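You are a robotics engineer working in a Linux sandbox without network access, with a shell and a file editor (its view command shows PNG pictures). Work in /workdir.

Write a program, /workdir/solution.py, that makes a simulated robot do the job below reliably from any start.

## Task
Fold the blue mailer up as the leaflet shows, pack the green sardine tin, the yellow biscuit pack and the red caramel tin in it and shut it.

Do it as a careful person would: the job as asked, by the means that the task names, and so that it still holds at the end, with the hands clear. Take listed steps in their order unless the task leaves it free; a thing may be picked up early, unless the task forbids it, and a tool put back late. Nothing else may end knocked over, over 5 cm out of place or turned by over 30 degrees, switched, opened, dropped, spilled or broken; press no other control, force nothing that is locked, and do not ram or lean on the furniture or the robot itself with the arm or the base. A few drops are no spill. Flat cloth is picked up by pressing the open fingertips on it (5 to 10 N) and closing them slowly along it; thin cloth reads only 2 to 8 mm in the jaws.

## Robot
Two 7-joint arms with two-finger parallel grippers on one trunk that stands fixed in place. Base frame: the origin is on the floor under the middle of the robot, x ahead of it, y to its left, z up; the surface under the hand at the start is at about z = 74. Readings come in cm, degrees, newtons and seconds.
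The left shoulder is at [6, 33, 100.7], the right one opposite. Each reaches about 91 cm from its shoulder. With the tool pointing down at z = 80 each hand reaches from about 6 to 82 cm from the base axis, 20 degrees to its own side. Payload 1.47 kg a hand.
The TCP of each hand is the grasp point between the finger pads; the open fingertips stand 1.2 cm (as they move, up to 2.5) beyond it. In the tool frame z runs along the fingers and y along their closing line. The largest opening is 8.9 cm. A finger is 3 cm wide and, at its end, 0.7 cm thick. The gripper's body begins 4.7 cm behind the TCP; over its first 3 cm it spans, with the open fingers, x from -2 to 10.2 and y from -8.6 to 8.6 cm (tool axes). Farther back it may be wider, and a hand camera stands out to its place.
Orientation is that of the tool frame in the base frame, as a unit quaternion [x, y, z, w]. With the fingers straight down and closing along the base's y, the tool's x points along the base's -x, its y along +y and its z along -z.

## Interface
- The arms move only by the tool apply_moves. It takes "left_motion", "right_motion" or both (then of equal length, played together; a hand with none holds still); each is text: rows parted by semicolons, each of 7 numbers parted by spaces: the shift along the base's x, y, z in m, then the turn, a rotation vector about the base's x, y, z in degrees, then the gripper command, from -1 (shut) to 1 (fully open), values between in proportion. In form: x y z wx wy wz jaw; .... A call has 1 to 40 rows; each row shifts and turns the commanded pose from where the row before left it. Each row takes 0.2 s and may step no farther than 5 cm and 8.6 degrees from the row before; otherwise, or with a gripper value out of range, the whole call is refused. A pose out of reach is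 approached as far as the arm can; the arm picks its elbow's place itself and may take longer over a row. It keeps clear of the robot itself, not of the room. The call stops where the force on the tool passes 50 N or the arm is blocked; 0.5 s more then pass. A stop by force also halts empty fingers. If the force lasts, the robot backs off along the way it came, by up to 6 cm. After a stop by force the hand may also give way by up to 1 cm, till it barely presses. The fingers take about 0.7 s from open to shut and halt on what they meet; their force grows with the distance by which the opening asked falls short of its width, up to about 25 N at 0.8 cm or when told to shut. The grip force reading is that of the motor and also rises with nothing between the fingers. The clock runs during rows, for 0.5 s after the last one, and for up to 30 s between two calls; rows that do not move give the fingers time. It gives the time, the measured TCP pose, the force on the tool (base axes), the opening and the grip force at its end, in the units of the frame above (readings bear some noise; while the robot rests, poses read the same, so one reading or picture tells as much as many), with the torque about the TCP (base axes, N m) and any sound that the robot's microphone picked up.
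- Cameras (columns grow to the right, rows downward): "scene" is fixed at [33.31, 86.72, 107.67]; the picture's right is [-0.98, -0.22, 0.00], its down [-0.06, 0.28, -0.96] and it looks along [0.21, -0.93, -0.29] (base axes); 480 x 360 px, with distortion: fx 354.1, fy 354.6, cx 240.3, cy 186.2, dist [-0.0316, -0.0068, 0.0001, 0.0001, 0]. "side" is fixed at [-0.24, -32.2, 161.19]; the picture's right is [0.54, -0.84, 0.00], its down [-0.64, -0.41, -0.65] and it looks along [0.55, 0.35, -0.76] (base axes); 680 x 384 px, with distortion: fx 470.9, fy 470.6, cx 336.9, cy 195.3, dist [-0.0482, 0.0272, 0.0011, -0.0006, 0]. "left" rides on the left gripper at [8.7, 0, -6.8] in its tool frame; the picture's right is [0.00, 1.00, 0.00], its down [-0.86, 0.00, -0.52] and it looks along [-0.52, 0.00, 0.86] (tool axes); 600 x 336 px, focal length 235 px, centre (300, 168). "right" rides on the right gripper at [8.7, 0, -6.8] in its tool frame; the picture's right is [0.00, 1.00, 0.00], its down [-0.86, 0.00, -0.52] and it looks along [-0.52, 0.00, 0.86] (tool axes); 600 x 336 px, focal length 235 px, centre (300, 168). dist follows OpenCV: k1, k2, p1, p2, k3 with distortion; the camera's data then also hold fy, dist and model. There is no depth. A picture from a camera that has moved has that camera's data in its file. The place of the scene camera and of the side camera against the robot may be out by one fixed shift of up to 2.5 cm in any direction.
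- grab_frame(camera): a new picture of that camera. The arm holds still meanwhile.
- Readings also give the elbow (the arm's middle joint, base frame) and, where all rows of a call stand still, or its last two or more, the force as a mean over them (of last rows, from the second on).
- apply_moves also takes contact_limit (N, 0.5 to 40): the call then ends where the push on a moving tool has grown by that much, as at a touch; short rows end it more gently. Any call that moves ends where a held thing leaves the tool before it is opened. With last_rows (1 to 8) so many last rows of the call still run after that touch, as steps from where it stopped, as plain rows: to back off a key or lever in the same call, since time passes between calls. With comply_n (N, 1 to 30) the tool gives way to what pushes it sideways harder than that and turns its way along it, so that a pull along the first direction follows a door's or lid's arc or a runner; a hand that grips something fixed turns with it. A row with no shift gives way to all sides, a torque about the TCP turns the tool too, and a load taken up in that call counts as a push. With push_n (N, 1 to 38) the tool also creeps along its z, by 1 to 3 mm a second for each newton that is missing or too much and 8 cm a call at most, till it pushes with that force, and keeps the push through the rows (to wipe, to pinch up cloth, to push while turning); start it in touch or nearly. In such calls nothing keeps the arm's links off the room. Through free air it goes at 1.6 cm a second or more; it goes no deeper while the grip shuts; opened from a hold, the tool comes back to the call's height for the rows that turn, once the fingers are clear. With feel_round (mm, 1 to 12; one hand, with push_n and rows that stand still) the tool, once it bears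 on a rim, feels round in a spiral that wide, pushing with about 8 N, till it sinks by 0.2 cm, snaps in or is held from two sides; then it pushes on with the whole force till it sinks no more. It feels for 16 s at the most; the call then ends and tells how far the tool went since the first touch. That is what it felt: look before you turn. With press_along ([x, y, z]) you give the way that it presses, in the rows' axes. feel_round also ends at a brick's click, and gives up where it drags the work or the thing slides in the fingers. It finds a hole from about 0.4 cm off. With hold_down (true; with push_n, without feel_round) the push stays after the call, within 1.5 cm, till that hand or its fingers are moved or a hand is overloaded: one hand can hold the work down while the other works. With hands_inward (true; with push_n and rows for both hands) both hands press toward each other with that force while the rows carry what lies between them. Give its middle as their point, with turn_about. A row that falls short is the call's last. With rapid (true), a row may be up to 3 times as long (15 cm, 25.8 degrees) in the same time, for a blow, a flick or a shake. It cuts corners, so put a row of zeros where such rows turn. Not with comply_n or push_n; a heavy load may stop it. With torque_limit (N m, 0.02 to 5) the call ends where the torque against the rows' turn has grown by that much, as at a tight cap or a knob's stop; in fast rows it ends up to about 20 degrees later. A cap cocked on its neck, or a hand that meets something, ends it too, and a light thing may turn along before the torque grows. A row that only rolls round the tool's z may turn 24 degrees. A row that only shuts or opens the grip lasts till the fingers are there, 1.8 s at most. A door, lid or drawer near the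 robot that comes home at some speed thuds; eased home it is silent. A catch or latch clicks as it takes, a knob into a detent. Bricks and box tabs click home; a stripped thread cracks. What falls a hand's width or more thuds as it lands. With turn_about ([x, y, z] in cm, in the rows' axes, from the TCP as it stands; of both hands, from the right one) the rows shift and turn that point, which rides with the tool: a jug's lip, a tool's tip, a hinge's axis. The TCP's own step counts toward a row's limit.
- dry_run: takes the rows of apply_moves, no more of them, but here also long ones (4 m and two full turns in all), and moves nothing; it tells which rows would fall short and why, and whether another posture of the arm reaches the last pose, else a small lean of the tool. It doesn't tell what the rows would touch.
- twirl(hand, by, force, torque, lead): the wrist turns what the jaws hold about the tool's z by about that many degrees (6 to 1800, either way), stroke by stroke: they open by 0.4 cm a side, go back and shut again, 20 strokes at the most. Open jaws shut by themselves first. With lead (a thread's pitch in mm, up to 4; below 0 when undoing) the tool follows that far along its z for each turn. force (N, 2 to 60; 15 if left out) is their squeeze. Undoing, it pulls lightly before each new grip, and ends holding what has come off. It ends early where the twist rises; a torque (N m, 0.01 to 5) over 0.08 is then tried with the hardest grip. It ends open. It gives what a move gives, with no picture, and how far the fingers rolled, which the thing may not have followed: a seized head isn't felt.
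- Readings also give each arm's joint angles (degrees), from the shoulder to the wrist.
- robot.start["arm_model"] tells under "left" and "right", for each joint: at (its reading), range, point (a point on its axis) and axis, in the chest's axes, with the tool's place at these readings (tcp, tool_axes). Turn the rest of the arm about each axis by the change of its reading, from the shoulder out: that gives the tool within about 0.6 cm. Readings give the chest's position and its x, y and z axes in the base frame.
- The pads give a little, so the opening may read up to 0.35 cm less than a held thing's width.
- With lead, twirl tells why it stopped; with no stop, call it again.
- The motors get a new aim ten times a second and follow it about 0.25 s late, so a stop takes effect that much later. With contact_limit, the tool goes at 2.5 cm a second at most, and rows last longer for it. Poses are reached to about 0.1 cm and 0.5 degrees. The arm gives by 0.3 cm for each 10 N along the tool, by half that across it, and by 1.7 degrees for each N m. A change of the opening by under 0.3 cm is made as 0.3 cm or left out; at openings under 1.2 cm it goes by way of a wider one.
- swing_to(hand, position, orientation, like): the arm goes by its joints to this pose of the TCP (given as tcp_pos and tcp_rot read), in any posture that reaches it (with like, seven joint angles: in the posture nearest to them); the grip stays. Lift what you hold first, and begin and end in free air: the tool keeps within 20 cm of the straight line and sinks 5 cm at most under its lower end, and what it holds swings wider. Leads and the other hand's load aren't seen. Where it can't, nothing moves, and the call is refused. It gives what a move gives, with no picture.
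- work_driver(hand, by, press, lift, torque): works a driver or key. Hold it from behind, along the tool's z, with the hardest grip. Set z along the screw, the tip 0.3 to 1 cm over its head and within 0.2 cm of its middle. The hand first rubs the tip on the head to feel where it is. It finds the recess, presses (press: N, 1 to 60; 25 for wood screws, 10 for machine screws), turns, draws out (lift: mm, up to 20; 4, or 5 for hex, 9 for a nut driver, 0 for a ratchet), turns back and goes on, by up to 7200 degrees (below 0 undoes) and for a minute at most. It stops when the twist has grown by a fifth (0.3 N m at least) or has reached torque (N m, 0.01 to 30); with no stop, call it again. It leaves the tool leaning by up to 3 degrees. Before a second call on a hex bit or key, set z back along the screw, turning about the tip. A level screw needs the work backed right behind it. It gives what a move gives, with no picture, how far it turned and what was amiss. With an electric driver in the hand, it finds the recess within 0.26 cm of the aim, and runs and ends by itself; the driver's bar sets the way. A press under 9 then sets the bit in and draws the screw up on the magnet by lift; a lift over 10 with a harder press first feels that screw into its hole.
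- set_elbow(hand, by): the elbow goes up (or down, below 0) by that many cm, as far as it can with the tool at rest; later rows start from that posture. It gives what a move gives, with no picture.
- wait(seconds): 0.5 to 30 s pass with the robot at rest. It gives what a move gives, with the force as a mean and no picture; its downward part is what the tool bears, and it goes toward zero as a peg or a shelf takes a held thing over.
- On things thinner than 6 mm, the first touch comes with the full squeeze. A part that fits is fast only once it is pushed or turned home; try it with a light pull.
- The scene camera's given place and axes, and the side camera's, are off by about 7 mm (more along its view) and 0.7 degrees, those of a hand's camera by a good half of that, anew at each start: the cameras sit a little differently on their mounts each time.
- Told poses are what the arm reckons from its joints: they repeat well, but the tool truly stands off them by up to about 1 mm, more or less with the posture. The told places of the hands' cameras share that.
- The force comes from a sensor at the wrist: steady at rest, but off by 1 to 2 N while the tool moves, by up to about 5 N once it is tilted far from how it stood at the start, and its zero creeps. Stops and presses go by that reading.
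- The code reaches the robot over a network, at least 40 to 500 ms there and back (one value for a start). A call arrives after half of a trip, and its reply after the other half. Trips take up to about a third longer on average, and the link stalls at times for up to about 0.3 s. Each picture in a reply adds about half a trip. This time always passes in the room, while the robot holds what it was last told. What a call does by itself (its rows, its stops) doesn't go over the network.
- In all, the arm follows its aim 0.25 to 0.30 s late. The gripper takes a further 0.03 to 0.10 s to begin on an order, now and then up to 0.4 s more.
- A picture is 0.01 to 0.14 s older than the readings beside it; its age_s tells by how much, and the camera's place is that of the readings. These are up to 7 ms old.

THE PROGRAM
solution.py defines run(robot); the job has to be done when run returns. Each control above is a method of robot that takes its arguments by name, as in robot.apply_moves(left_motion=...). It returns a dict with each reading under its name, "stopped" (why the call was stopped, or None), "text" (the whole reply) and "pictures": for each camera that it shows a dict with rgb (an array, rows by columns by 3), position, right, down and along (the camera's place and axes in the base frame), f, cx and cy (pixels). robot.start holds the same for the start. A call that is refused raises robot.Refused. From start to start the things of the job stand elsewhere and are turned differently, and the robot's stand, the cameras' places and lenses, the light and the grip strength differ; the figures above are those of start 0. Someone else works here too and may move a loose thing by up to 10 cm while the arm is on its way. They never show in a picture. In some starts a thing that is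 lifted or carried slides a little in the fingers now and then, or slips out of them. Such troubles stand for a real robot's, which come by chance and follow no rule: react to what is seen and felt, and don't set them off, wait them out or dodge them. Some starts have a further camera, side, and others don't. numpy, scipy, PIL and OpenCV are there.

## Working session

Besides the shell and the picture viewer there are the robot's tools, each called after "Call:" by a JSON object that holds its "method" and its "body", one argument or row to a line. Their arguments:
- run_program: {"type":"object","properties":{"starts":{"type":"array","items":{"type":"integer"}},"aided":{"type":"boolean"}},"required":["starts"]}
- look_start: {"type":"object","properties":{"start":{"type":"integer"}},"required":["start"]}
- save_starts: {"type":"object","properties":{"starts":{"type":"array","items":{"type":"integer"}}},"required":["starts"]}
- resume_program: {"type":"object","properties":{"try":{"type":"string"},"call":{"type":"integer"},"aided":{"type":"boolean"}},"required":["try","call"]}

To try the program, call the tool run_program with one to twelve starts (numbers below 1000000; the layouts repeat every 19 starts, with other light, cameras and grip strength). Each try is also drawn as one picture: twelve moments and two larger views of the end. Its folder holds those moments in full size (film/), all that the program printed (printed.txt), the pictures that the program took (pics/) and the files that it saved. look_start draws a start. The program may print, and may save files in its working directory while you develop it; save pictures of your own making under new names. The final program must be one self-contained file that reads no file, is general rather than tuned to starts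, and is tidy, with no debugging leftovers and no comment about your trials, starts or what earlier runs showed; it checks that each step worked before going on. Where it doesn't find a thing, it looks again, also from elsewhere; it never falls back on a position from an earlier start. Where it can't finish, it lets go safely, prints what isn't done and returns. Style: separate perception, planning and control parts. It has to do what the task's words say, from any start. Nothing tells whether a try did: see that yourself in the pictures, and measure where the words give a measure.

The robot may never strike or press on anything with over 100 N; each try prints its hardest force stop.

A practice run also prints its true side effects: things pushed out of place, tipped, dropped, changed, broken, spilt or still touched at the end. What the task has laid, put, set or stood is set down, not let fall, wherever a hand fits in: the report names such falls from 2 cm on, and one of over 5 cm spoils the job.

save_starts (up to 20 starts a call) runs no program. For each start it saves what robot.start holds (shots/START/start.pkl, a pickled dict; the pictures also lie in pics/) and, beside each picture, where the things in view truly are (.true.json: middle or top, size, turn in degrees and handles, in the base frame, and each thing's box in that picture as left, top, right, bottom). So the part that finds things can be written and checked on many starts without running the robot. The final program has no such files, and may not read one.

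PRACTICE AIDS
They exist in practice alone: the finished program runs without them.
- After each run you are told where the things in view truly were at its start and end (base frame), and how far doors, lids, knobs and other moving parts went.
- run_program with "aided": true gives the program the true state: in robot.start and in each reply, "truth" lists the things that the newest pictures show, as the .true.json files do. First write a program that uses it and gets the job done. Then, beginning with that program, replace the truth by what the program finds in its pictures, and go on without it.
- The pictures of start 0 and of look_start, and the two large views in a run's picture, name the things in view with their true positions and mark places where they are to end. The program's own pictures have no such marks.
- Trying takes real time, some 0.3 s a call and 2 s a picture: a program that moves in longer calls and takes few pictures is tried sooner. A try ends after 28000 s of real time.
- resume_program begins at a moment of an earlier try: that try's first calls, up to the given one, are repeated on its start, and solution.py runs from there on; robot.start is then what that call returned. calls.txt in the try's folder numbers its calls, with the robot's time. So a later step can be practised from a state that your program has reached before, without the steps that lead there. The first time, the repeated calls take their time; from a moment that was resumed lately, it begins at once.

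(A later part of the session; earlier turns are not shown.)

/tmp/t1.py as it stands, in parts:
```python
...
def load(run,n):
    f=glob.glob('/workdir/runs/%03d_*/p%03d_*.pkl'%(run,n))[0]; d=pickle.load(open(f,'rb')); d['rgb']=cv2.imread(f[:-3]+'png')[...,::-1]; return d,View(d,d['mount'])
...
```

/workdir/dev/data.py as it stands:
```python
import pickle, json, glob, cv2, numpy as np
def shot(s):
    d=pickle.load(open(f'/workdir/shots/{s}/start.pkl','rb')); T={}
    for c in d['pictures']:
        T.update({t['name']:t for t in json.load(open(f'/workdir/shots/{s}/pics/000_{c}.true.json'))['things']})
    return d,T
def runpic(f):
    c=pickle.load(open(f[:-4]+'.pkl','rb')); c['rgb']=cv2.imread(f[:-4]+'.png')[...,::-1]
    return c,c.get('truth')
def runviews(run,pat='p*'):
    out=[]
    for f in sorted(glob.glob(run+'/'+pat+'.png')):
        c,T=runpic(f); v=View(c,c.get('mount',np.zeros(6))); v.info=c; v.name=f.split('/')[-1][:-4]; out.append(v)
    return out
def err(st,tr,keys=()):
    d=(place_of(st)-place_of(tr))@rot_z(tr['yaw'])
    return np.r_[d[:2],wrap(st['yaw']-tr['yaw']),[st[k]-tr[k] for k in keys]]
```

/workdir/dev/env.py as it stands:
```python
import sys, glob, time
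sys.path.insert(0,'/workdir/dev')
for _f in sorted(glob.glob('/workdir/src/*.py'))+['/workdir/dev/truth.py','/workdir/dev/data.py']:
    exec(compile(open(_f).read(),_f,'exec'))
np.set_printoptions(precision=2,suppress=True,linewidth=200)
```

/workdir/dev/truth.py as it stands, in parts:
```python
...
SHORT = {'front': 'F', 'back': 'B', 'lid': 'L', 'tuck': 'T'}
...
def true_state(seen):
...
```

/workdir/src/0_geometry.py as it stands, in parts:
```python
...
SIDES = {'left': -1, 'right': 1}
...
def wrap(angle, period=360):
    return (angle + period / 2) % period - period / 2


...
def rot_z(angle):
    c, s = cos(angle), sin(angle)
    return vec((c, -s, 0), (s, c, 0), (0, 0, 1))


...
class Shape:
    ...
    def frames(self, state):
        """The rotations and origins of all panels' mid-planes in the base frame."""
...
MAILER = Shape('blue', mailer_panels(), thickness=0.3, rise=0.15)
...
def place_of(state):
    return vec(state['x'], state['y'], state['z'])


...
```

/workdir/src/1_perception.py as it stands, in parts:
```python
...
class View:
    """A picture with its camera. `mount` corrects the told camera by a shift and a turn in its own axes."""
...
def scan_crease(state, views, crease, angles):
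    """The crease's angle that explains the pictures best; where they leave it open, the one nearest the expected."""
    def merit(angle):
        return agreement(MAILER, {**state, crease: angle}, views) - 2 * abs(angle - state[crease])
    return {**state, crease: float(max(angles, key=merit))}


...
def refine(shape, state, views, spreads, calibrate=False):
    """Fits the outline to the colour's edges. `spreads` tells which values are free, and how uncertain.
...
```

```bash
cd /workdir; for s in 2 7; do n=$(grep "==== fold_lid_flaps at" runs/067_start$s/log.txt | grep -o '#[0-9]*' | tr -d '#'); m=$(grep "==== shut_lid at" runs/067_start$s/log.txt | grep -o '#[0-9]*' | tr -d '#'); echo start $s $n $m; ./V 067_start$s $n $m 170 | grep -E "[lr]w=|fit|T=" ; ./V 067_start$s $m $((m+24)) 170; done; cat dev/truth.py
```

```text
start 2 376 422
 fit#384 0.68 n153 err(-.19,-.07) -0.1 L 5/-1 (0.1s)
#387 fold_t r:(6.1,6.0,24.5) f(1,-1,2) w1.51 l:f(-1,-2,9) | L=1 T=7 
#388 fold_t r:(6.0,2.8,19.9) f(0,-1,2) w1.36 l:f(-1,-2,9) | T=98 rw=-11 !! r12 LEFT
#389 fold_t r:(5.9,3.1,18.9) f(-2,-2,2) w1.36 l:f(-1,-2,8) | T=114 rw=-16 
#390 fold_t r:(22.0,3.4,22.7) f(0,0,-1) w4.03 l:f(0,-4,11) | rw=-3 
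#394 fold_w r:(4.6,5.4,13.5) f(1,-1,0) w0.00 l:f(1,-2,11) | L=-6 T=60 rw=163 sar(5.4,1.0,1.3) y95 t0 car(-.4,.1,1.3) y32 t0 
#396 fold_w r:(20.0,5.8,19.5) f(0,0,0) w0.00 l:f(1,-1,10) | L=-1 rw=93 
#399 hold l:(6.4,-6.8,12.6) f(0,0,0) w3.99 | T=58 
 fit#408 0.70 n138 err(.02,-.02) -0.1 rt 85/79 (0.1s)
#411 fold_w l:(4.7,5.4,13.4) f(3,-1,1) w0.00 r:f(1,1,10) | L=-7 lw=163 
#413 fold_w l:(20.0,5.8,19.3) f(1,0,-1) w0.00 r:f(2,0,10) | L=-1 lw=93 
 fit#420 0.90 n120 err(-.10,-.04) 0.2 T 60/58 lw 92/93 rt 85/79 rw 92/93 (0.3s)
#422 fold_l r:(26.0,-10.0,22.0) f(0,1,0) w0.00
==== shut_lid at #422 t=1003 real=1851
#423 shut_l r:(25.7,-10.0,21.2) f(0,0,0) q[34,-24,3,143,19,50,121]
#424 shut_l r:(11.7,-.4,8.8) f(0,1,0) w8.04
#425 shut_l r:(11.8,-.4,7.5) f(1,0,1) w8.08 | rt=79 !! r8 TOUCH
#426 shut_l r:(11.7,-.5,7.4) f(1,-1,15) w8.27
#427 shut_l r:(11.7,-.5,7.4) f(1,-1,15) w8.27
#428 look l:(21.9,-8.0,24.8) f(0,0,0) q[-15,-22,1,131,0,71,145] r:f(0,0,14)
 fit#429 0.90 n189 err(-.02,-.06) -0.4 L 0/-1 rt 86/79 (0.2s)
#430 swing_ l:(26.0,-10.0,21.4) f(0,0,-1) q[-21,-21,0,136,0,65,63] r:f(1,-1,14)
#431 swing_ l:(.0,7.9,24.0) f(0,0,0) w5.80 r:f(1,0,14)
#432 swing_ l:(.0,.0,16.0) f(0,-1,2) w4.81 r:f(2,-2,14) | L=27 T=110 !! r17 TOUCH
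#433 swing_ l:(.0,.1,23.9) f(0,0,0) w4.72 r:f(1,0,14) | B=91 L=12 T=62 
#434 swing_ l:(.1,.1,23.8) f(0,0,0) w4.72 r:f(1,-1,14)
#435 swing_ l:(25.9,-9.8,21.9) f(0,0,0) w4.72 r:f(1,0,14)
#436 shut_l r:(15.1,-.8,11.5) f(1,0,0) w8.00 | !! r3 LEFT
#437 shut_l r:(15.8,-.5,13.8) f(0,0,0) w8.00
#438 shut_l r:(15.8,-.5,13.8) f(0,0,0) w8.00
#439 shut_l r:(26.0,-10.0,22.0) f(0,0,0) w8.00
#440 look r:(22.0,-8.0,25.7) f(0,0,0) q[48,-8,-3,118,0,70,-143]
 fit#441 0.86 n214 err(-.18,-.05) 0.4 rt 85/79 (0.1s)
#442 shut_l r:(26.0,-10.0,22.0) f(0,0,0) q[34,-24,3,143,19,50,122]
#443 shut_l r:(11.8,-.4,8.8) f(0,0,0) w8.00
#444 shut_l r:(11.7,-.4,7.5) f(0,0,1) w8.00 | !! r7 TOUCH
#445 shut_l r:(11.7,-.5,7.5) f(1,-1,14) w8.27
#446 shut_l r:(11.7,-.5,7.4) f(1,-1,15) w8.27
start 7 383 428
 fit#391 0.65 n128 err(-.17,.14) -0.5 (0.2s)
#394 fold_t r:(6.0,5.9,24.5) f(-1,0,0) w1.51 l:f(1,-3,11) | L=2 T=7 
#395 fold_t r:(5.9,3.2,18.9) f(-2,-2,1) w1.40 l:f(-1,-2,11) | T=112 rw=-17 
#396 fold_t r:(22.0,3.3,22.7) f(0,0,0) w4.05 l:f(0,-1,8) | rw=-4 
#400 fold_w r:(4.7,5.4,13.4) f(1,-1,1) w0.00 l:f(0,-2,12) | L=-6 T=58 rw=164 sar(5.3,.6,1.3) y96 t0 bis(-5.7,-.2,1.3) y92 t0 car(-.5,.6,1.3) y44 t0 
#402 fold_w r:(20.0,5.8,19.4) f(0,0,0) w0.00 l:f(2,-1,9) | L=-1 rw=93 
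 fit#414 0.67 n130 err(-.03,.07) -0.1 (0.1s)
#417 fold_w l:(4.6,5.4,13.3) f(0,-1,0) w0.00 r:f(0,0,9) | L=-6 T=53 lw=164 sar(5.5,.5,1.3) y94 t0 car(-.3,.7,1.3) y42 t0 
#419 fold_w l:(19.9,5.8,19.4) f(0,1,0) w0.00 r:f(1,0,11) | L=-1 lw=94 
 fit#426 0.87 n111 err(-.12,.07) -0.3 T 60/52 lw 94/94 rw 92/93 (0.5s)
#428 fold_l r:(26.0,-10.0,22.0) f(0,0,0) w0.00
==== shut_lid at #428 t=1049 real=1937
#429 shut_l r:(25.7,-10.0,21.2) f(0,0,0) q[34,-24,3,143,19,50,123]
#430 shut_l r:(11.8,-.5,8.8) f(0,0,1) w7.97
#431 shut_l r:(11.7,-.5,7.4) f(1,0,2) w7.99 | !! r8 TOUCH
#432 shut_l r:(11.7,-.5,7.4) f(1,-1,15) w8.24
#433 shut_l r:(11.7,-.5,7.4) f(0,0,15) w8.24
#434 look l:(22.0,-8.0,24.8) f(0,1,0) q[-15,-21,1,130,0,70,145] r:f(0,0,15)
 fit#435 0.93 n196 err(-.04,.08) -0.5 L -1/-1 (0.1s)
#436 swing_ l:(26.0,-10.0,21.4) f(0,0,0) q[-20,-20,-1,135,0,65,63] r:f(0,0,15)
#437 swing_ l:(.0,8.0,24.2) f(0,0,0) w5.81 r:f(0,-1,15)
#438 swing_ l:(.2,-.1,15.7) f(1,-1,3) w4.83 r:f(2,-2,14) | L=27 T=114 rw=92 !! r17 TOUCH
#439 swing_ l:(.1,-.1,24.0) f(0,0,0) w4.72 r:f(0,-1,14) | L=11 T=64 
#440 swing_ l:(.0,-.1,24.0) f(0,0,0) w4.72 r:f(0,-1,15)
#441 swing_ l:(25.8,-9.9,21.9) f(0,0,0) w4.72 r:f(0,-1,15)
#442 shut_l r:(15.1,-.7,11.4) f(0,0,1) w7.97 | !! r3 LEFT
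#443 shut_l r:(15.8,-.6,13.7) f(0,0,0) w7.97
#444 shut_l r:(15.8,-.5,13.8) f(0,0,0) w7.97
#445 shut_l r:(26.0,-10.0,22.0) f(0,0,0) w7.97
#446 look r:(22.0,-8.0,25.7) f(0,0,0) q[49,-7,-4,118,0,70,-143]
 fit#447 0.84 n189 err(-.18,.13) 0.2 (0.1s)
#448 shut_l r:(26.0,-9.9,22.0) f(0,0,0) q[34,-24,3,143,19,50,122]
#449 shut_l r:(11.8,-.5,8.8) f(0,0,0) w7.97
#450 shut_l r:(11.7,-.4,7.4) f(1,-1,1) w7.99 | !! r8 TOUCH
#451 shut_l r:(11.7,-.5,7.4) f(1,-2,14) w8.24
#452 shut_l r:(11.7,-.5,7.4) f(1,-1,14) w8.24
NAMES = {'front wall': 'front', 'back wall': 'back', 'lid': 'lid', 'tuck flap': 'tuck'}
for _s in SIDES:
    NAMES.update({f'{_s} {k}': f'{_s} {k}' for k in ('front ear', 'back ear', 'outer wall', 'wall top', 'inner wall')})
    NAMES[f'{_s} lid wing'] = f'{_s} wing'
SHORT = {'front': 'F', 'back': 'B', 'lid': 'L', 'tuck': 'T'}
for _s in SIDES:
    SHORT.update({f'{_s} {k}': _s[0] + v for k, v in (('front ear', 'fe'), ('back ear', 'be'), ('outer wall', 'o'), ('wall top', 't'), ('inner wall', 'i'), ('wing', 'w'))})
def true_state(seen):
    st = {v: seen['blue mailer ' + k]['now'] for k, v in NAMES.items() if 'blue mailer ' + k in seen}
    P, Q = [], []
    for n, q in (('back wall', (0, 6.65)), ('front wall', (0, -6.65)), ('right outer wall', (10.82, 0)), ('left outer wall', (-10.82, 0))):
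        if 'blue mailer ' + n in seen: P.append(seen['blue mailer ' + n]['pivot'][:2]); Q.append(q)
    m = seen.get('blue mailer')
    if m: P.append(m['centre'][:2]); Q.append((0, 0))
    if not P: return st
    p = np.array(P) @ [1, 1j]; q = np.array(Q) @ [1, 1j]
    e = ((p - p.mean()) * np.conj(q - q.mean())).sum()
    for n, sg in (('back wall', 1), ('front wall', -1), ('right outer wall', 1j), ('left outer wall', -1j)):
        if 'blue mailer ' + n in seen: e += 30 * sg * (np.array(seen['blue mailer ' + n]['axis'][:2]) @ [1, 1j])
    if m: e += 30 * np.exp(1j * np.radians(m['yaw']))
    e /= abs(e); o = p.mean() - e * q.mean()
    st.update(x=o.real, y=o.imag, z=74.0, yaw=np.degrees(np.angle(e)))
    return st
def overlay(shape, state, view, scale=2, img=None):
    if img is None: img = cv2.resize(np.uint8(255 * (view.rgb / 255) ** .7)[..., ::-1], None, fx=scale, fy=scale, interpolation=cv2.INTER_CUBIC)
    m = cv2.resize(silhouette(shape, state, view) * 255, None, fx=scale, fy=scale)
    cv2.drawContours(img, cv2.findContours(np.uint8(m > 127), cv2.RETR_LIST, cv2.CHAIN_APPROX_NONE)[0], -1, (255, 255, 255), 1)
    c = Contour(shape, state, view, 4)
    if len(c.chosen):
        for p, r in zip(c.found, c.misses(*shape.frames(state))):
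            cv2.circle(img, tuple(np.int32((p + .5) * scale)), 2, (0, 255, 0) if abs(r) < 1.5 else (0, 0, 255), -1)
    return img
```

```bash
cd /workdir; cat > /tmp/t6.py <<'EOF'
exec(open('/workdir/dev/env.py').read())
import pickle
for run, ns in (('067_start2', range(400,480)), ('067_start7', range(410,470)), ('067_start3', range(400,700))):
    print(run)
    for f in sorted(glob.glob(f'/workdir/runs/{run}/p[0-9]*.pkl')):
        n = int(f.split('/')[-1][1:4])
        if n in ns:
            d = pickle.load(open(f,'rb')); st = true_state(d['truth'])
            print(n, d['by'], ' '.join('%s=%.1f' % (SHORT[k], st[k]) for k in ('back','front','lid','tuck','right outer wall','right wall top','right inner wall','left outer wall','left wall top','right wing','left wing')))
EOF
python3 /tmp/t6.py | cut -c1-160 | head -50; ls runs/067_start2 | head -80 | tr '\n' ' '
```

```text
067_start2
408 look:1358 B=89.3 F=90.0 L=-1.0 T=58.0 ro=89.7 rt=78.9 ri=100.4 lo=89.7 lt=80.2 rw=93.0 lw=-0.7
420 fold_lid_flaps:1823 B=89.1 F=89.9 L=-1.3 T=57.9 ro=89.7 rt=78.9 ri=100.5 lo=89.7 lt=80.1 rw=92.9 lw=92.8
429 look:1358 B=89.3 F=89.9 L=-1.3 T=57.9 ro=89.7 rt=78.8 ri=100.5 lo=89.7 lt=80.1 rw=92.9 lw=92.8
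441 look:1358 B=90.9 F=89.9 L=11.7 T=62.0 ro=89.7 rt=78.8 ri=100.6 lo=89.7 lt=80.0 rw=91.6 lw=92.8
448 look:1358 B=90.8 F=89.9 L=11.7 T=62.0 ro=89.8 rt=78.8 ri=100.6 lo=89.7 lt=80.0 rw=91.6 lw=92.7
460 look:1358 B=90.9 F=89.9 L=12.1 T=64.5 ro=89.7 rt=78.7 ri=100.6 lo=89.7 lt=79.8 rw=90.6 lw=92.7
467 look:1358 B=90.9 F=89.9 L=12.1 T=64.5 ro=89.7 rt=78.7 ri=100.7 lo=89.7 lt=79.8 rw=90.6 lw=92.7
479 look:1358 B=91.0 F=89.9 L=12.5 T=65.2 ro=89.7 rt=78.6 ri=100.7 lo=89.7 lt=79.6 rw=90.3 lw=92.7
067_start7
414 look:1358 B=89.3 F=90.1 L=-1.0 T=57.9 ro=89.7 rt=79.8 ri=99.6 lo=89.7 lt=79.7 rw=93.4 lw=-0.9
426 fold_lid_flaps:1823 B=89.1 F=89.8 L=-1.3 T=51.8 ro=89.7 rt=79.7 ri=99.7 lo=89.7 lt=79.5 rw=93.2 lw=93.6
435 look:1358 B=89.2 F=89.8 L=-1.3 T=51.8 ro=89.7 rt=79.6 ri=99.7 lo=89.7 lt=79.5 rw=93.2 lw=93.6
447 look:1358 B=90.9 F=89.8 L=11.2 T=63.7 ro=89.7 rt=79.6 ri=99.7 lo=89.7 lt=79.5 rw=91.7 lw=93.5
454 look:1358 B=90.9 F=89.8 L=11.2 T=63.7 ro=89.7 rt=79.6 ri=99.8 lo=89.7 lt=79.5 rw=91.7 lw=93.5
466 look:1358 B=90.9 F=89.8 L=11.4 T=65.9 ro=89.7 rt=79.6 ri=99.8 lo=89.7 lt=79.4 rw=90.7 lw=93.5
067_start3
404 fold_lid_flaps:1823 B=89.1 F=89.7 L=-1.3 T=62.5 ro=89.7 rt=77.5 ri=101.8 lo=89.7 lt=78.9 rw=93.1 lw=92.3
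413 look:1358 B=89.3 F=89.7 L=-1.3 T=62.5 ro=90.2 rt=77.5 ri=101.8 lo=89.7 lt=78.9 rw=93.1 lw=92.3
426 look:1358 B=90.9 F=89.7 L=9.7 T=65.0 ro=89.8 rt=77.5 ri=101.9 lo=89.7 lt=78.8 rw=93.3 lw=92.3
433 look:1358 B=90.8 F=89.7 L=9.7 T=65.0 ro=90.1 rt=77.4 ri=101.9 lo=89.7 lt=78.8 rw=93.3 lw=92.3
446 look:1358 B=90.9 F=89.7 L=11.1 T=65.8 ro=89.8 rt=77.4 ri=101.9 lo=89.7 lt=78.6 rw=93.2 lw=92.2
453 look:1358 B=90.8 F=89.7 L=11.1 T=65.8 ro=90.1 rt=77.4 ri=101.9 lo=89.7 lt=78.6 rw=93.2 lw=92.2
465 look:1358 B=90.5 F=89.7 L=12.2 T=67.2 ro=89.8 rt=77.4 ri=102.0 lo=89.7 lt=78.5 rw=92.1 lw=92.2
472 look:1358 B=90.5 F=89.7 L=12.2 T=67.2 ro=90.3 rt=77.3 ri=102.0 lo=89.7 lt=78.5 rw=92.1 lw=92.2
485 look:1358 B=90.9 F=89.7 L=12.3 T=68.1 ro=89.8 rt=77.3 ri=102.0 lo=89.7 lt=78.2 rw=91.9 lw=92.2
486  B=90.9 F=89.7 L=12.3 T=68.1 ro=89.8 rt=77.3 ri=102.0 lo=89.7 lt=78.2 rw=91.9 lw=92.2
487  B=90.9 F=89.7 L=12.3 T=68.1 ro=89.8 rt=77.3 ri=102.0 lo=89.7 lt=78.2 rw=91.9 lw=92.2
488  B=90.9 F=89.7 L=12.3 T=68.1 ro=89.8 rt=77.3 ri=102.0 lo=89.7 lt=78.2 rw=91.9 lw=92.2
495 take_stock:1884 B=90.9 F=89.7 L=12.3 T=68.1 ro=89.8 rt=77.3 ri=102.0 lo=89.7 lt=78.2 rw=91.9 lw=92.2
496 take_stock:1884 B=90.9 F=89.7 L=12.3 T=68.1 ro=89.8 rt=77.3 ri=102.0 lo=89.7 lt=78.2 rw=91.9 lw=92.2
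497 take_stock:1884 B=90.9 F=89.7 L=12.3 T=68.1 ro=89.8 rt=77.3 ri=102.0 lo=89.7 lt=78.2 rw=91.9 lw=92.2
499 look:1358 B=90.9 F=89.7 L=12.3 T=68.1 ro=89.8 rt=77.3 ri=102.0 lo=89.7 lt=78.2 rw=91.9 lw=92.2
501 look:1358 B=90.9 F=89.7 L=12.3 T=68.1 ro=89.8 rt=77.3 ri=102.0 lo=89.7 lt=78.2 rw=91.9 lw=92.2
508 look:1358 B=90.7 F=89.7 L=13.4 T=68.1 ro=89.9 rt=77.3 ri=102.0 lo=89.7 lt=78.2 rw=90.9 lw=92.2
520 look:1358 B=89.6 F=89.7 L=12.0 T=68.1 ro=89.8 rt=77.3 ri=102.1 lo=89.7 lt=78.1 rw=93.3 lw=92.2
527 look:1358 B=89.6 F=89.7 L=12.0 T=68.1 ro=90.0 rt=77.2 ri=102.1 lo=89.7 lt=78.1 rw=93.3 lw=92.2
540 look:1358 B=90.9 F=89.7 L=13.1 T=68.1 ro=89.8 rt=77.2 ri=102.1 lo=89.7 lt=78.0 rw=92.1 lw=92.2
547 look:1358 B=90.9 F=89.7 L=13.1 T=68.1 ro=90.2 rt=77.2 ri=102.2 lo=89.7 lt=78.0 rw=92.1 lw=92.2
559 look:1358 B=91.0 F=89.7 L=12.5 T=67.7 ro=89.8 rt=77.1 ri=102.2 lo=89.8 lt=77.8 rw=90.4 lw=92.2
566 look:1358 B=90.9 F=89.7 L=12.5 T=67.7 ro=90.1 rt=77.1 ri=102.2 lo=89.8 lt=77.8 rw=90.4 lw=92.2
578 look:1358 B=90.9 F=89.8 L=12.5 T=67.8 ro=89.8 rt=77.1 ri=102.2 lo=89.8 lt=77.7 rw=89.0 lw=92.1
579  B=90.9 F=89.8 L=12.5 T=67.8 ro=89.8 rt=77.1 ri=102.2 lo=89.8 lt=77.7 rw=89.0 lw=92.1
580  B=90.9 F=89.8 L=12.5 T=67.8 ro=89.8 rt=77.1 ri=102.2 lo=89.8 lt=77.7 rw=89.0 lw=92.1
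581  B=90.9 F=89.8 L=12.5 T=67.8 ro=89.8 rt=77.1 ri=102.2 lo=89.8 lt=77.7 rw=89.0 lw=92.1
588 take_stock:1884 B=90.9 F=89.8 L=12.5 T=67.8 ro=89.8 rt=77.1 ri=102.2 lo=89.8 lt=77.7 rw=89.0 lw=92.1
589 take_stock:1884 B=90.9 F=89.8 L=12.5 T=67.8 ro=89.8 rt=77.1 ri=102.2 lo=89.8 lt=77.7 rw=89.0 lw=92.1
590 take_stock:1884 B=90.9 F=89.8 L=12.5 T=67.8 ro=89.8 rt=77.1 ri=102.2 lo=89.8 lt=77.7 rw=89.0 lw=92.1
592 look:1358 B=90.9 F=89.8 L=12.5 T=67.8 ro=89.8 rt=77.1 ri=102.2 lo=89.8 lt=77.7 rw=89.0 lw=92.1
594 look:1358 B=90.9 F=89.8 L=12.5 T=67.8 ro=89.8 rt=77.1 ri=102.2 lo=89.8 lt=77.7 rw=89.0 lw=92.1
calls.txt ck_end.pkl ck_fold_back_wall.pkl ck_fold_front_wall.pkl ck_fold_lid_flaps.pkl ck_lock_left_side.pkl ck_lock_right_side.pkl ck_pack_biscuit_pack.pkl ck_pack_caramel_tin.pkl ck_pack_sardine_tin.pkl ck_place_for_packing.pkl ck_prepare_left_side.pkl ck_prepare_right_side.pkl ck_shut_lid.pkl ck_shut_lid_again.pkl ck_survey.pkl film film.png log.txt p003_left.pkl p003_left.png p005_left.pkl p005_left.png p007_left.pkl p007_left.png p009_left.pkl p009_left.png p011_right.pkl p011_right.png p013_right.pkl p013_right.png p015_right.pkl p015_right.png p017_right.pkl p017_right.png p019_right.pkl p019_right.png p021_left.pkl p021_left.png p030_left.pkl p030_left.png p038_left.pkl p038_left.png p045_right.pkl p045_right.png p060_right.pkl p060_right.png p068_right.pkl p068_right.png p077_left.pkl p077_left.png p091_left.pkl p091_left.png p110_left.pkl p110_left.png p122_right.pkl p122_right.png p134_right.pkl p134_right.png p148_right.pkl p148_right.png p153_right.pkl p153_right.png p166_left.pkl p166_left.png p178_left.pkl p178_left.png p192_left.pkl p192_left.png p197_left.pkl p197_left.png p207_right.pkl p207_right.png p212_right.pkl p212_right.png p241_left.pkl p241_left.png p246_left.pkl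 p246_left.png p263_left.pkl 
```

```bash
cd /workdir; python3 -c "
import cv2, numpy as np
a=cv2.imread('runs/067_start2/p429_left.png'); b=cv2.imread('runs/067_start3/p413_left.png')
f=lambda x: cv2.resize(np.uint8(255*(x/255)**.7)[0:260,130:470],None,fx=2,fy=2,interpolation=cv2.INTER_CUBIC)
cv2.imwrite('/tmp/a.png',np.hstack([f(a),f(b)]))"; ./V 067_start3 414 418 170; ./V 067_start3 595 625 170; ./V 067_start8 395 440 170 | grep -E "swing|TROU"; ls runs/067_start2/film
```

```text
#414 swing_ l:(26.0,-10.0,21.4) f(0,0,0) q[-20,-21,0,136,0,65,64] r:f(0,-1,15)
#415 swing_ l:(-.0,8.1,24.2) f(0,0,0) w5.80 r:f(0,-1,15)
#416 swing_ l:(.1,.3,16.1) f(0,4,-1) w4.52 r:f(2,-3,15) | B=91 L=24 T=115 rw=95 !! r16 TOUCH
#417 swing_ l:(.0,.1,20.6) f(-1,0,0) w4.28 r:f(-1,-1,14) | L=14 T=74 rw=93 !! r3 LEFT
#418 swing_ l:(.1,.2,24.0) f(0,0,0) w4.32 r:f(0,-1,14) | L=10 T=65 
#595 shut_l r:(26.1,-10.0,22.4) f(-1,0,-1) q[34,-22,2,141,19,50,120]
#596 shut_l r:(11.7,-.4,8.9) f(-1,0,-1) w7.96
#597 shut_l r:(11.7,-.5,7.5) f(0,0,0) w8.00 | !! r7 TOUCH
#598 shut_l r:(11.7,-.5,7.4) f(0,-2,14) w8.24
#599 shut_l r:(11.7,-.5,7.4) f(0,-2,16) w8.28
#600 look l:(21.9,-8.0,25.0) f(0,0,1) q[-15,-21,1,130,0,70,146] r:f(0,-2,15)
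 fit#601 0.66 n147 err(.08,.10) -0.0 L 14/12 rfe 74/90 rbe 83/90 ro 116/90 (0.1s)
#602 swing_ l:(26.0,-10.0,21.6) f(0,0,1) q[-21,-20,-1,136,0,65,64] r:f(0,-2,15)
#603 swing_ l:(-.1,4.6,23.3) f(-1,0,1) w6.64 r:f(0,-2,15)
#604 swing_ l:(-.0,-2.9,9.9) f(0,-1,5) w6.20 r:f(0,-1,14) | L=63 T=109 box(47.9,19.5,74.1) y-95 t0 
#605 swing_ l:(-.0,-4.4,10.4) f(-1,2,4) r:f(0,-2,14) | L=66 T=104 
#606 swing_ l:(-.0,-5.0,7.6) f(-1,1,4) r:f(0,-1,14) | L=90 T=89 
#607 swing_ l:(.0,-5.0,24.0) f(-1,0,1) r:f(0,-1,14)
#608 swing_ l:(-.0,-5.0,24.0) f(0,0,1) r:f(0,-1,14)
#609 swing_ l:(25.9,-10.0,21.9) f(-1,0,1) r:f(0,-1,14) | bis(-6.0,.1,1.3) y90 t0 
#610 shut_l r:(14.9,-.8,10.7) f(-1,0,-1) w7.96 | !! r3 LEFT
#611 shut_l r:(15.8,-.6,13.7) f(-1,1,-2) w7.96
#612 shut_l r:(15.7,-.5,13.8) f(-1,1,-1) w7.96
#613 shut_l r:(26.0,-10.1,22.0) f(-1,1,-1) w7.96 | li=102 
#614 look r:(22.0,-8.0,25.6) f(-1,1,-1) q[49,-6,-5,116,0,70,-146]
 fit#615 0.79 n165 err(.09,.24) 0.2 lfe 83/90 lbe 84/90 rfe 82/90 ro 116/90 (0.1s)
#616 shut_l l:(41.1,-13.4,26.0) f(0,0,1) q[-40,-9,-1,120,0,70,48]
#617 shut_l r:(42.6,-6.8,25.7) f(-1,0,-1) q[18,-28,0,136,0,72,108]
==== end at #617 t=1550 real=2622
#428 swing_ l:(26.0,-10.0,21.4) f(0,0,0) q[-19,-20,-1,135,0,65,64] r:f(0,-1,15)
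#429 swing_ l:(.0,8.1,24.2) f(0,0,0) w5.81 r:f(1,-1,15)
#430 swing_ l:(.0,-.0,15.8) f(0,0,2) w4.80 r:f(2,-2,15) | L=26 T=114 !! r17 TOUCH
#431 swing_ l:(.0,-.0,23.9) f(-1,0,0) w4.72 r:f(1,-2,15) | B=91 L=11 T=64 
#432 swing_ l:(.0,-.0,23.9) f(0,0,0) w4.72 r:f(1,-1,15)
#433 swing_ l:(25.9,-10.1,21.9) f(0,0,0) w4.72 r:f(1,-1,15)
00_0s.png
01_62s.png
02_123s.png
03_208s.png
04_331s.png
05_515s.png
06_836s.png
07_1034s.png
08_1213s.png
09_1432s.png
10_1655s.png
11_1876s.png
```

View /tmp/a.png

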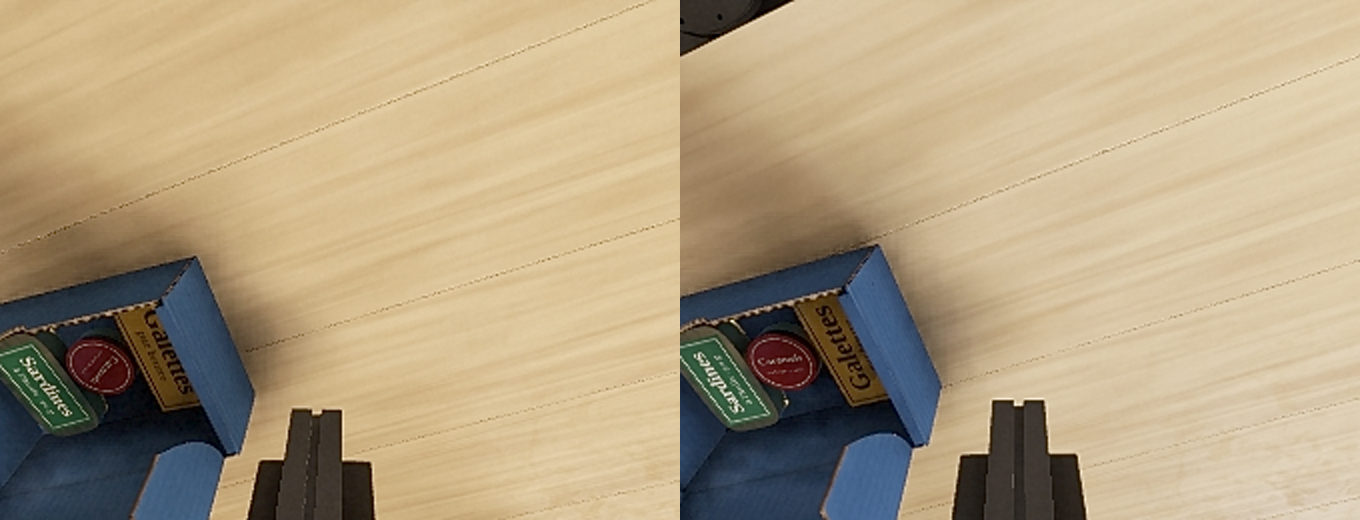

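```bash
cd /workdir; for s in 2 3 7 8; do echo start $s; grep -E "lock_side" runs/067_start$s/log.txt | grep -vE ":1607 .*\|  $" | sed -E 's/lock_side:[0-9]+ //; s/ [lr]:f\([^)]*\)//; s/stopped in row ([0-9]+) \((right|left) hand\): /r\1 /' | cut -c1-120 | grep -vE "q\[|w0.00"; done
```

```text
start 2
#210 r:(11.7,.0,11.7) f(0,0,1) | lw=-0 rfe=90 rbe=90 ro=88 rt=8 ri=34 
#211 r:(10.0,.1,4.6) f(-7,2,1) w2.16 | lo=22 ro=90 rt=17 ri=138 
#213 r:(10.2,.1,4.5) f(-1,1,-0) w1.91 | rt=25 ri=135 !! r4 TOUCH
#214 r:(10.1,-.0,4.1) f(-3,0,4) w2.52 | rt=21 ri=136 
#215 r:(10.4,-.0,4.7) f(-2,1,-1) w1.32 | rt=45 ri=127 box(44.2,29.8,74.5) y-99 t2 
#216 r:(10.3,.2,2.8) f(-3,2,0) w1.76 | rt=42 !! r8 TOUCH
#217 r:(10.4,-.2,3.6) f(-4,1,-2) w2.31 | rt=39 
#218 r:(10.6,-.1,4.6) f(-2,1,-2) w1.15 | rt=52 ri=124 box(44.2,29.6,75.0) y-99 t5 
#219 r:(10.5,-.1,1.7) f(1,0,5) w1.72 | lo=20 rt=46 ri=126 box(44.2,29.7,74.1) y-99 t0 
#220 r:(10.8,-.1,1.5) f(4,-0,4) w1.07 | rt=55 ri=123 
#221 r:(10.8,-.0,1.1) f(1,0,5) w0.97 | rt=59 ri=120 
#224 r:(10.8,.0,.8) f(3,-1,14) w0.97 | rt=61 ri=119 
#225 r:(10.8,.0,.8) f(2,-2,16) w1.01 | rt=69 ri=110 
#226 r:(10.7,.0,.7) f(1,0,18) w1.01 | rt=76 ri=104 
#227 r:(10.8,.0,.7) f(2,-1,22) w1.01 | rt=80 ri=99 !! heard: click, click
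#228 r:(10.6,-.2,1.5) f(-0,0,0) w3.99 |  
#244 l:(11.7,-.0,11.7) f(1,0,0) | lfe=90 lbe=89 lo=88 lt=8 li=33 
#245 l:(10.0,.0,4.4) f(-5,-0,2) w2.12 | lo=90 lt=20 li=137 
#247 l:(10.2,.0,3.1) f(-0,0,-0) w1.76 | lt=41 li=127 !! r5 the held thing left the tool
#248 l:(10.3,.3,1.9) f(-2,-1,-0) w1.68 | lt=46 li=125 !! r4 the held thing left the tool
#249 l:(10.3,.1,1.5) f(-4,1,2) w1.60 |  
#250 l:(10.6,.1,1.4) f(2,2,1) w1.05 | lt=56 li=122 
#251 l:(10.6,.1,1.0) f(2,-1,6) w0.97 | lt=60 li=120 
#253 l:(10.6,.1,.8) f(-1,-2,16) w0.97 | lt=62 
#254 l:(10.6,.1,.7) f(-0,-1,18) w0.97 | lt=77 li=104 
#255 l:(10.6,.1,.6) f(-2,-1,24) w0.97 | lt=80 li=100 !! heard: click, click
#256 l:(10.5,-.1,1.5) f(-0,-1,-0) w3.99 |  
start 3
#202 r:(11.7,-.0,11.7) f(0,-0,1) | rfe=89 rbe=89 ro=79 rt=11 ri=46 
#203 r:(10.0,-.0,4.5) f(-8,1,0) w2.16 | ro=90 rt=17 ri=138 
#205 r:(10.1,-.0,4.5) f(-2,1,-0) w1.96 | rt=25 ri=135 !! r4 TOUCH
#206 r:(10.2,-.0,4.0) f(-4,-0,4) w2.52 | lo=23 
#207 r:(10.4,-.1,4.7) f(-3,1,-2) w1.28 | rt=46 ri=127 box(44.1,29.7,74.5) y-99 t2 
#208 r:(10.3,.2,1.9) f(-2,0,5) w1.68 | box(44.1,29.7,74.1) y-99 t0 
#209 r:(10.7,.2,1.7) f(2,-1,6) w1.08 | lo=21 rt=56 ri=123 
#210 r:(10.7,.2,1.4) f(5,-1,9) w0.92 | rt=59 ri=120 
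#213 r:(10.7,.2,.9) f(0,-0,13) w0.92 | rt=61 
#214 r:(10.7,.2,.9) f(3,-1,18) w0.92 | ri=118 
#216 r:(10.7,.2,.8) f(2,-1,22) w0.92 | rt=70 ri=110 
#217 r:(10.7,.2,.7) f(1,0,25) w0.92 | rt=80 ri=100 !! heard: click, click
#218 r:(10.4,-.0,1.5) f(-0,0,-0) w4.00 |  
#234 l:(11.6,.1,11.7) f(0,-0,0) | lfe=90 lbe=89 lo=88 lt=8 li=34 
#235 l:(10.0,.1,4.5) f(-5,0,4) w2.16 | lo=90 lt=18 li=138 
#237 l:(10.2,.1,3.6) f(1,0,0) w1.80 | lt=39 li=128 !! r5 the held thing left the tool
#238 l:(10.3,.2,1.7) f(-1,0,0) w1.72 | lt=46 li=126 !! r5 the held thing left the tool
#239 l:(10.3,.1,1.5) f(-1,0,0) w1.68 |  !! r1 the held thing left the tool
#240 l:(10.4,.0,1.5) f(-3,1,1) w1.64 | lt=48 
#241 l:(10.7,.0,1.4) f(2,1,0) w1.00 | lt=58 li=121 
#242 l:(10.7,.1,1.1) f(0,-2,7) w0.92 | lt=60 
#243 l:(10.7,.1,.9) f(1,-1,11) w0.92 | li=119 
#245 l:(10.7,.1,.7) f(-1,-3,20) w0.96 | lt=80 li=100 !! heard: click, click
#246 l:(10.5,-.1,1.4) f(-0,-0,-0) w4.00 |  
start 7
#208 r:(11.7,-.0,11.7) f(1,-0,1) | lw=-0 rfe=90 rbe=89 ro=87 rt=8 ri=36 
#209 r:(10.2,.1,4.6) f(-5,3,1) w2.13 | lo=16 ro=90 rt=15 ri=139 
#211 r:(10.2,.1,4.5) f(-3,1,0) w2.00 | rt=21 ri=136 !! r4 TOUCH
#212 r:(10.4,-.1,4.2) f(-4,0,6) w2.59 | rt=19 
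#213 r:(10.6,-.1,4.7) f(-4,2,-2) w1.40 | rt=41 ri=129 box(45.4,31.0,74.5) y-99 t2 
#214 r:(10.5,.0,3.0) f(-4,2,0) w1.73 |  !! r8 TOUCH
#215 r:(10.6,-.1,3.4) f(-2,1,-1) w2.24 |  
#216 r:(10.6,-.0,4.7) f(2,1,-1) w1.27 | rt=50 ri=125 box(45.3,30.8,75.2) y-99 t6 
#217 r:(10.6,.0,1.9) f(4,-0,7) w1.76 | lo=14 rt=44 box(45.4,31.0,74.1) y-99 t0 
#218 r:(10.7,.0,1.7) f(6,-0,5) w1.11 | rt=56 ri=122 
#219 r:(10.8,.1,1.4) f(4,1,8) w0.97 | rt=59 ri=120 
#222 r:(10.8,.0,.7) f(3,-2,11) w0.97 | rt=61 
#223 r:(10.8,.1,.7) f(1,1,13) w0.97 | ri=119 
#225 r:(10.8,.1,.6) f(4,-1,20) w0.97 | rt=68 ri=112 
#226 r:(10.8,.0,.5) f(1,-1,21) w0.97 | rt=80 ri=100 
#227 r:(10.8,.1,.5) f(1,1,25) w0.92 |  !! heard: click, click
#228 r:(10.5,-.1,1.5) f(1,0,0) w4.05 | lo=13 ri=98 
#244 l:(11.7,-.0,11.7) f(0,1,0) | lfe=89 lbe=89 lo=86 lt=9 li=36 
#245 l:(10.0,.0,4.5) f(-6,-2,4) w2.13 | lo=90 lt=19 li=138 
#247 l:(10.2,.1,1.6) f(-0,1,0) w1.73 | lt=46 li=125 box(45.6,31.8,74.2) y-98 t0 !! r7 the held thing left the tool
#248 l:(10.3,.1,1.5) f(-3,-1,2) w1.65 |  
#249 l:(10.5,.0,1.5) f(1,1,-0) w1.11 | lt=55 li=123 
#250 l:(10.6,.1,1.2) f(1,-1,5) w0.97 | lt=59 li=120 
#252 l:(10.6,.2,.9) f(-2,-3,13) w0.92 | lt=61 
#253 l:(10.6,.1,.8) f(-1,-1,17) w0.92 | lt=71 li=109 
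#254 l:(10.6,.1,.7) f(0,-2,20) w0.97 | lt=81 li=100 !! heard: click, click
#255 l:(10.5,.0,1.5) f(-1,-0,-0) w4.00 |  
start 8
#209 r:(11.7,.0,11.7) f(0,-0,1) | rfe=89 rbe=89 ro=85 rt=9 ri=37 
#210 r:(9.9,-.0,4.6) f(-8,1,1) w2.07 | ro=90 rt=19 ri=138 
#212 r:(9.9,.0,4.5) f(-2,1,0) w1.91 | rt=27 ri=134 !! r4 TOUCH
#213 r:(10.1,-.0,4.1) f(-4,0,5) w2.54 | lo=24 rt=24 
#214 r:(10.3,-.0,4.8) f(-5,1,-1) w1.29 | lbe=79 rt=46 ri=127 box(44.1,29.5,74.5) y-100 t2 
#215 r:(10.3,.1,1.8) f(-1,-0,5) w1.68 | lo=22 box(44.1,29.5,74.1) y-100 t0 
#216 r:(10.6,.1,1.5) f(2,-0,4) w1.09 | rt=56 ri=123 
#217 r:(10.7,.2,1.1) f(3,-0,7) w0.97 | rt=59 ri=120 
#221 r:(10.7,.2,.9) f(2,-2,18) w0.97 | rt=61 ri=118 
#222 r:(10.6,.2,.8) f(1,-1,20) w0.97 | rt=64 ri=115 
#223 r:(10.7,.1,.7) f(1,0,22) w0.97 | rt=76 ri=105 
#224 r:(10.6,.2,.6) f(1,-1,25) w0.94 | rt=80 ri=100 !! heard: click, click
#225 r:(10.5,.0,1.5) f(-0,0,0) w4.02 | lo=20 
#241 l:(11.7,.1,11.7) f(0,0,1) | lfe=90 lbe=89 lo=88 lt=8 li=33 
#242 l:(10.0,.1,4.4) f(-4,1,3) w2.03 | lo=90 lt=22 li=136 box(44.2,30.0,74.1) y-99 t0 
#244 l:(10.2,.1,4.1) f(-2,-0,0) w1.76 | lt=35 li=130 !! r3 TOUCH
#245 l:(10.5,.1,3.9) f(-4,1,3) w2.30 | lt=33 
#246 l:(10.6,-.0,4.8) f(-1,1,-3) w1.29 | lt=46 li=126 box(44.2,30.4,74.6) y-98 t3 
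#247 l:(10.6,.1,1.7) f(-3,0,4) w1.64 | box(44.2,30.3,74.1) y-99 t0 
#248 l:(10.7,-.0,1.6) f(2,1,1) w1.13 | lt=55 li=123 
#249 l:(10.8,.1,1.1) f(1,-1,5) w1.01 | lt=59 li=121 
#251 l:(10.8,.1,.9) f(-1,-4,15) w0.94 | lt=61 li=118 
#252 l:(10.8,.1,.7) f(-0,-2,17) w0.94 | lt=75 li=105 
#253 l:(10.8,.1,.7) f(-0,-2,21) w0.94 | lt=80 li=100 !! heard: click, click
#254 l:(10.6,-.1,1.6) f(0,0,-0) w4.06 |  
```

```bash
cd /workdir; cat dev/data.py | head -40; cat > /tmp/t7.py <<'EOF'
exec(open('/workdir/dev/env.py').read())
import pickle, os
def track2(views, state, doubts, settled):
    for crease in doubts * min(2, len(doubts)):
        state = scan_crease(state, views, crease, np.arange(0, 104, 4))
    off = MAILER.frames(state)[0][:, 2, 2] < 0.999
    spreads = {name: 4 for name, raised in zip(MAILER.names, off) if raised and name not in settled}
    return refine(MAILER, state, views, {**spreads, **dict.fromkeys(doubts, 10), 'x': 1, 'y': 1, 'yaw': 3})
LOCKED = dict(front=90, back=89.5)
for s in SIDES: LOCKED.update({f'{s} outer wall': 89.7, f'{s} wall top': 79, f'{s} inner wall': 100.5, f'{s} front ear': 90, f'{s} back ear': 90})
rows = []
for run in ('067_start2','067_start3','067_start7','067_start8','066_start2','065_start0'):
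    for f in sorted(glob.glob(f'/workdir/runs/{run}/t[0-9]*.pkl')):
        n = int(os.path.basename(f)[1:-4]); state, doubts, nv, out = pickle.load(open(f,'rb'))
        p = glob.glob(f'/workdir/runs/{run}/p{n:03d}_*.pkl')
        if nv != 1 or not p or n > 480: continue
        d = pickle.load(open(p[0],'rb')); tr = true_state({k: d['truth'][k] for k in d['fresh']})
        full = true_state(d['truth'])
        if 'x' not in tr or full.get('left wall top',0) < 70 or state['left wall top'] < 60: continue
        v = View(dict(d, rgb=cv2.imread(p[0][:-3]+'png')[..., ::-1]), d['mount'])
        if any(k not in ('lid','tuck','left wing','right wing') for k in doubts): continue
        fit = track2([v], {**state, **LOCKED}, doubts, LOCKED)
        e = lambda s: np.r_[((place_of(s) - place_of(tr)) @ rot_z(tr['yaw']))[:2], wrap(s['yaw'] - tr['yaw'])]
        rows.append((d['by'].split(':')[0], *e(out), *e(fit.state), fit.share))
for by in sorted(set(r[0] for r in rows)):
    a = np.array([r[1:] for r in rows if r[0]==by]); print(by, len(a), 'mean', a.mean(0), 'max', abs(a).max(0), 'min share', a[:,-1].min())
EOF
python3 /tmp/t7.py
```

```text
import pickle, json, glob, cv2, numpy as np
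def shot(s):
    d=pickle.load(open(f'/workdir/shots/{s}/start.pkl','rb')); T={}
    for c in d['pictures']:
        T.update({t['name']:t for t in json.load(open(f'/workdir/shots/{s}/pics/000_{c}.true.json'))['things']})
    return d,T
def runpic(f):
    c=pickle.load(open(f[:-4]+'.pkl','rb')); c['rgb']=cv2.imread(f[:-4]+'.png')[...,::-1]
    return c,c.get('truth')
def runviews(run,pat='p*'):
    out=[]
    for f in sorted(glob.glob(run+'/'+pat+'.png')):
        c,T=runpic(f); v=View(c,c.get('mount',np.zeros(6))); v.info=c; v.name=f.split('/')[-1][:-4]; out.append(v)
    return out
def err(st,tr,keys=()):
    d=(place_of(st)-place_of(tr))@rot_z(tr['yaw'])
    return np.r_[d[:2],wrap(st['yaw']-tr['yaw']),[st[k]-tr[k] for k in keys]]
fold_lid_flaps 5 mean [-0.06  0.06  0.02 -0.06  0.02  0.07  0.87] max [0.13 0.25 0.35 0.13 0.21 0.32 0.92] min share 0.8482758620689655
look 53 mean [-0.04  0.07 -0.11 -0.05  0.01 -0.15  0.8 ] max [0.23 0.3  0.52 0.24 0.28 0.62 0.98] min share 0.6149732620320856
look_inside 49 mean [-0.    0.03 -0.03 -0.04  0.01 -0.06  0.79] max [0.18 0.53 0.38 0.17 0.8  0.45 0.94] min share 0.5348837209302325
set_down 32 mean [-0.13  0.08 -0.04 -0.14  0.05 -0.04  0.81] max [0.31 0.32 0.62 0.29 0.33 0.63 0.91] min share 0.35135135135135137
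shut 1 mean [-0.01  0.14  0.01  0.01  0.11  0.06  0.93] max [0.01 0.14 0.01 0.01 0.11 0.06 0.93] min share 0.9290780141843972
```

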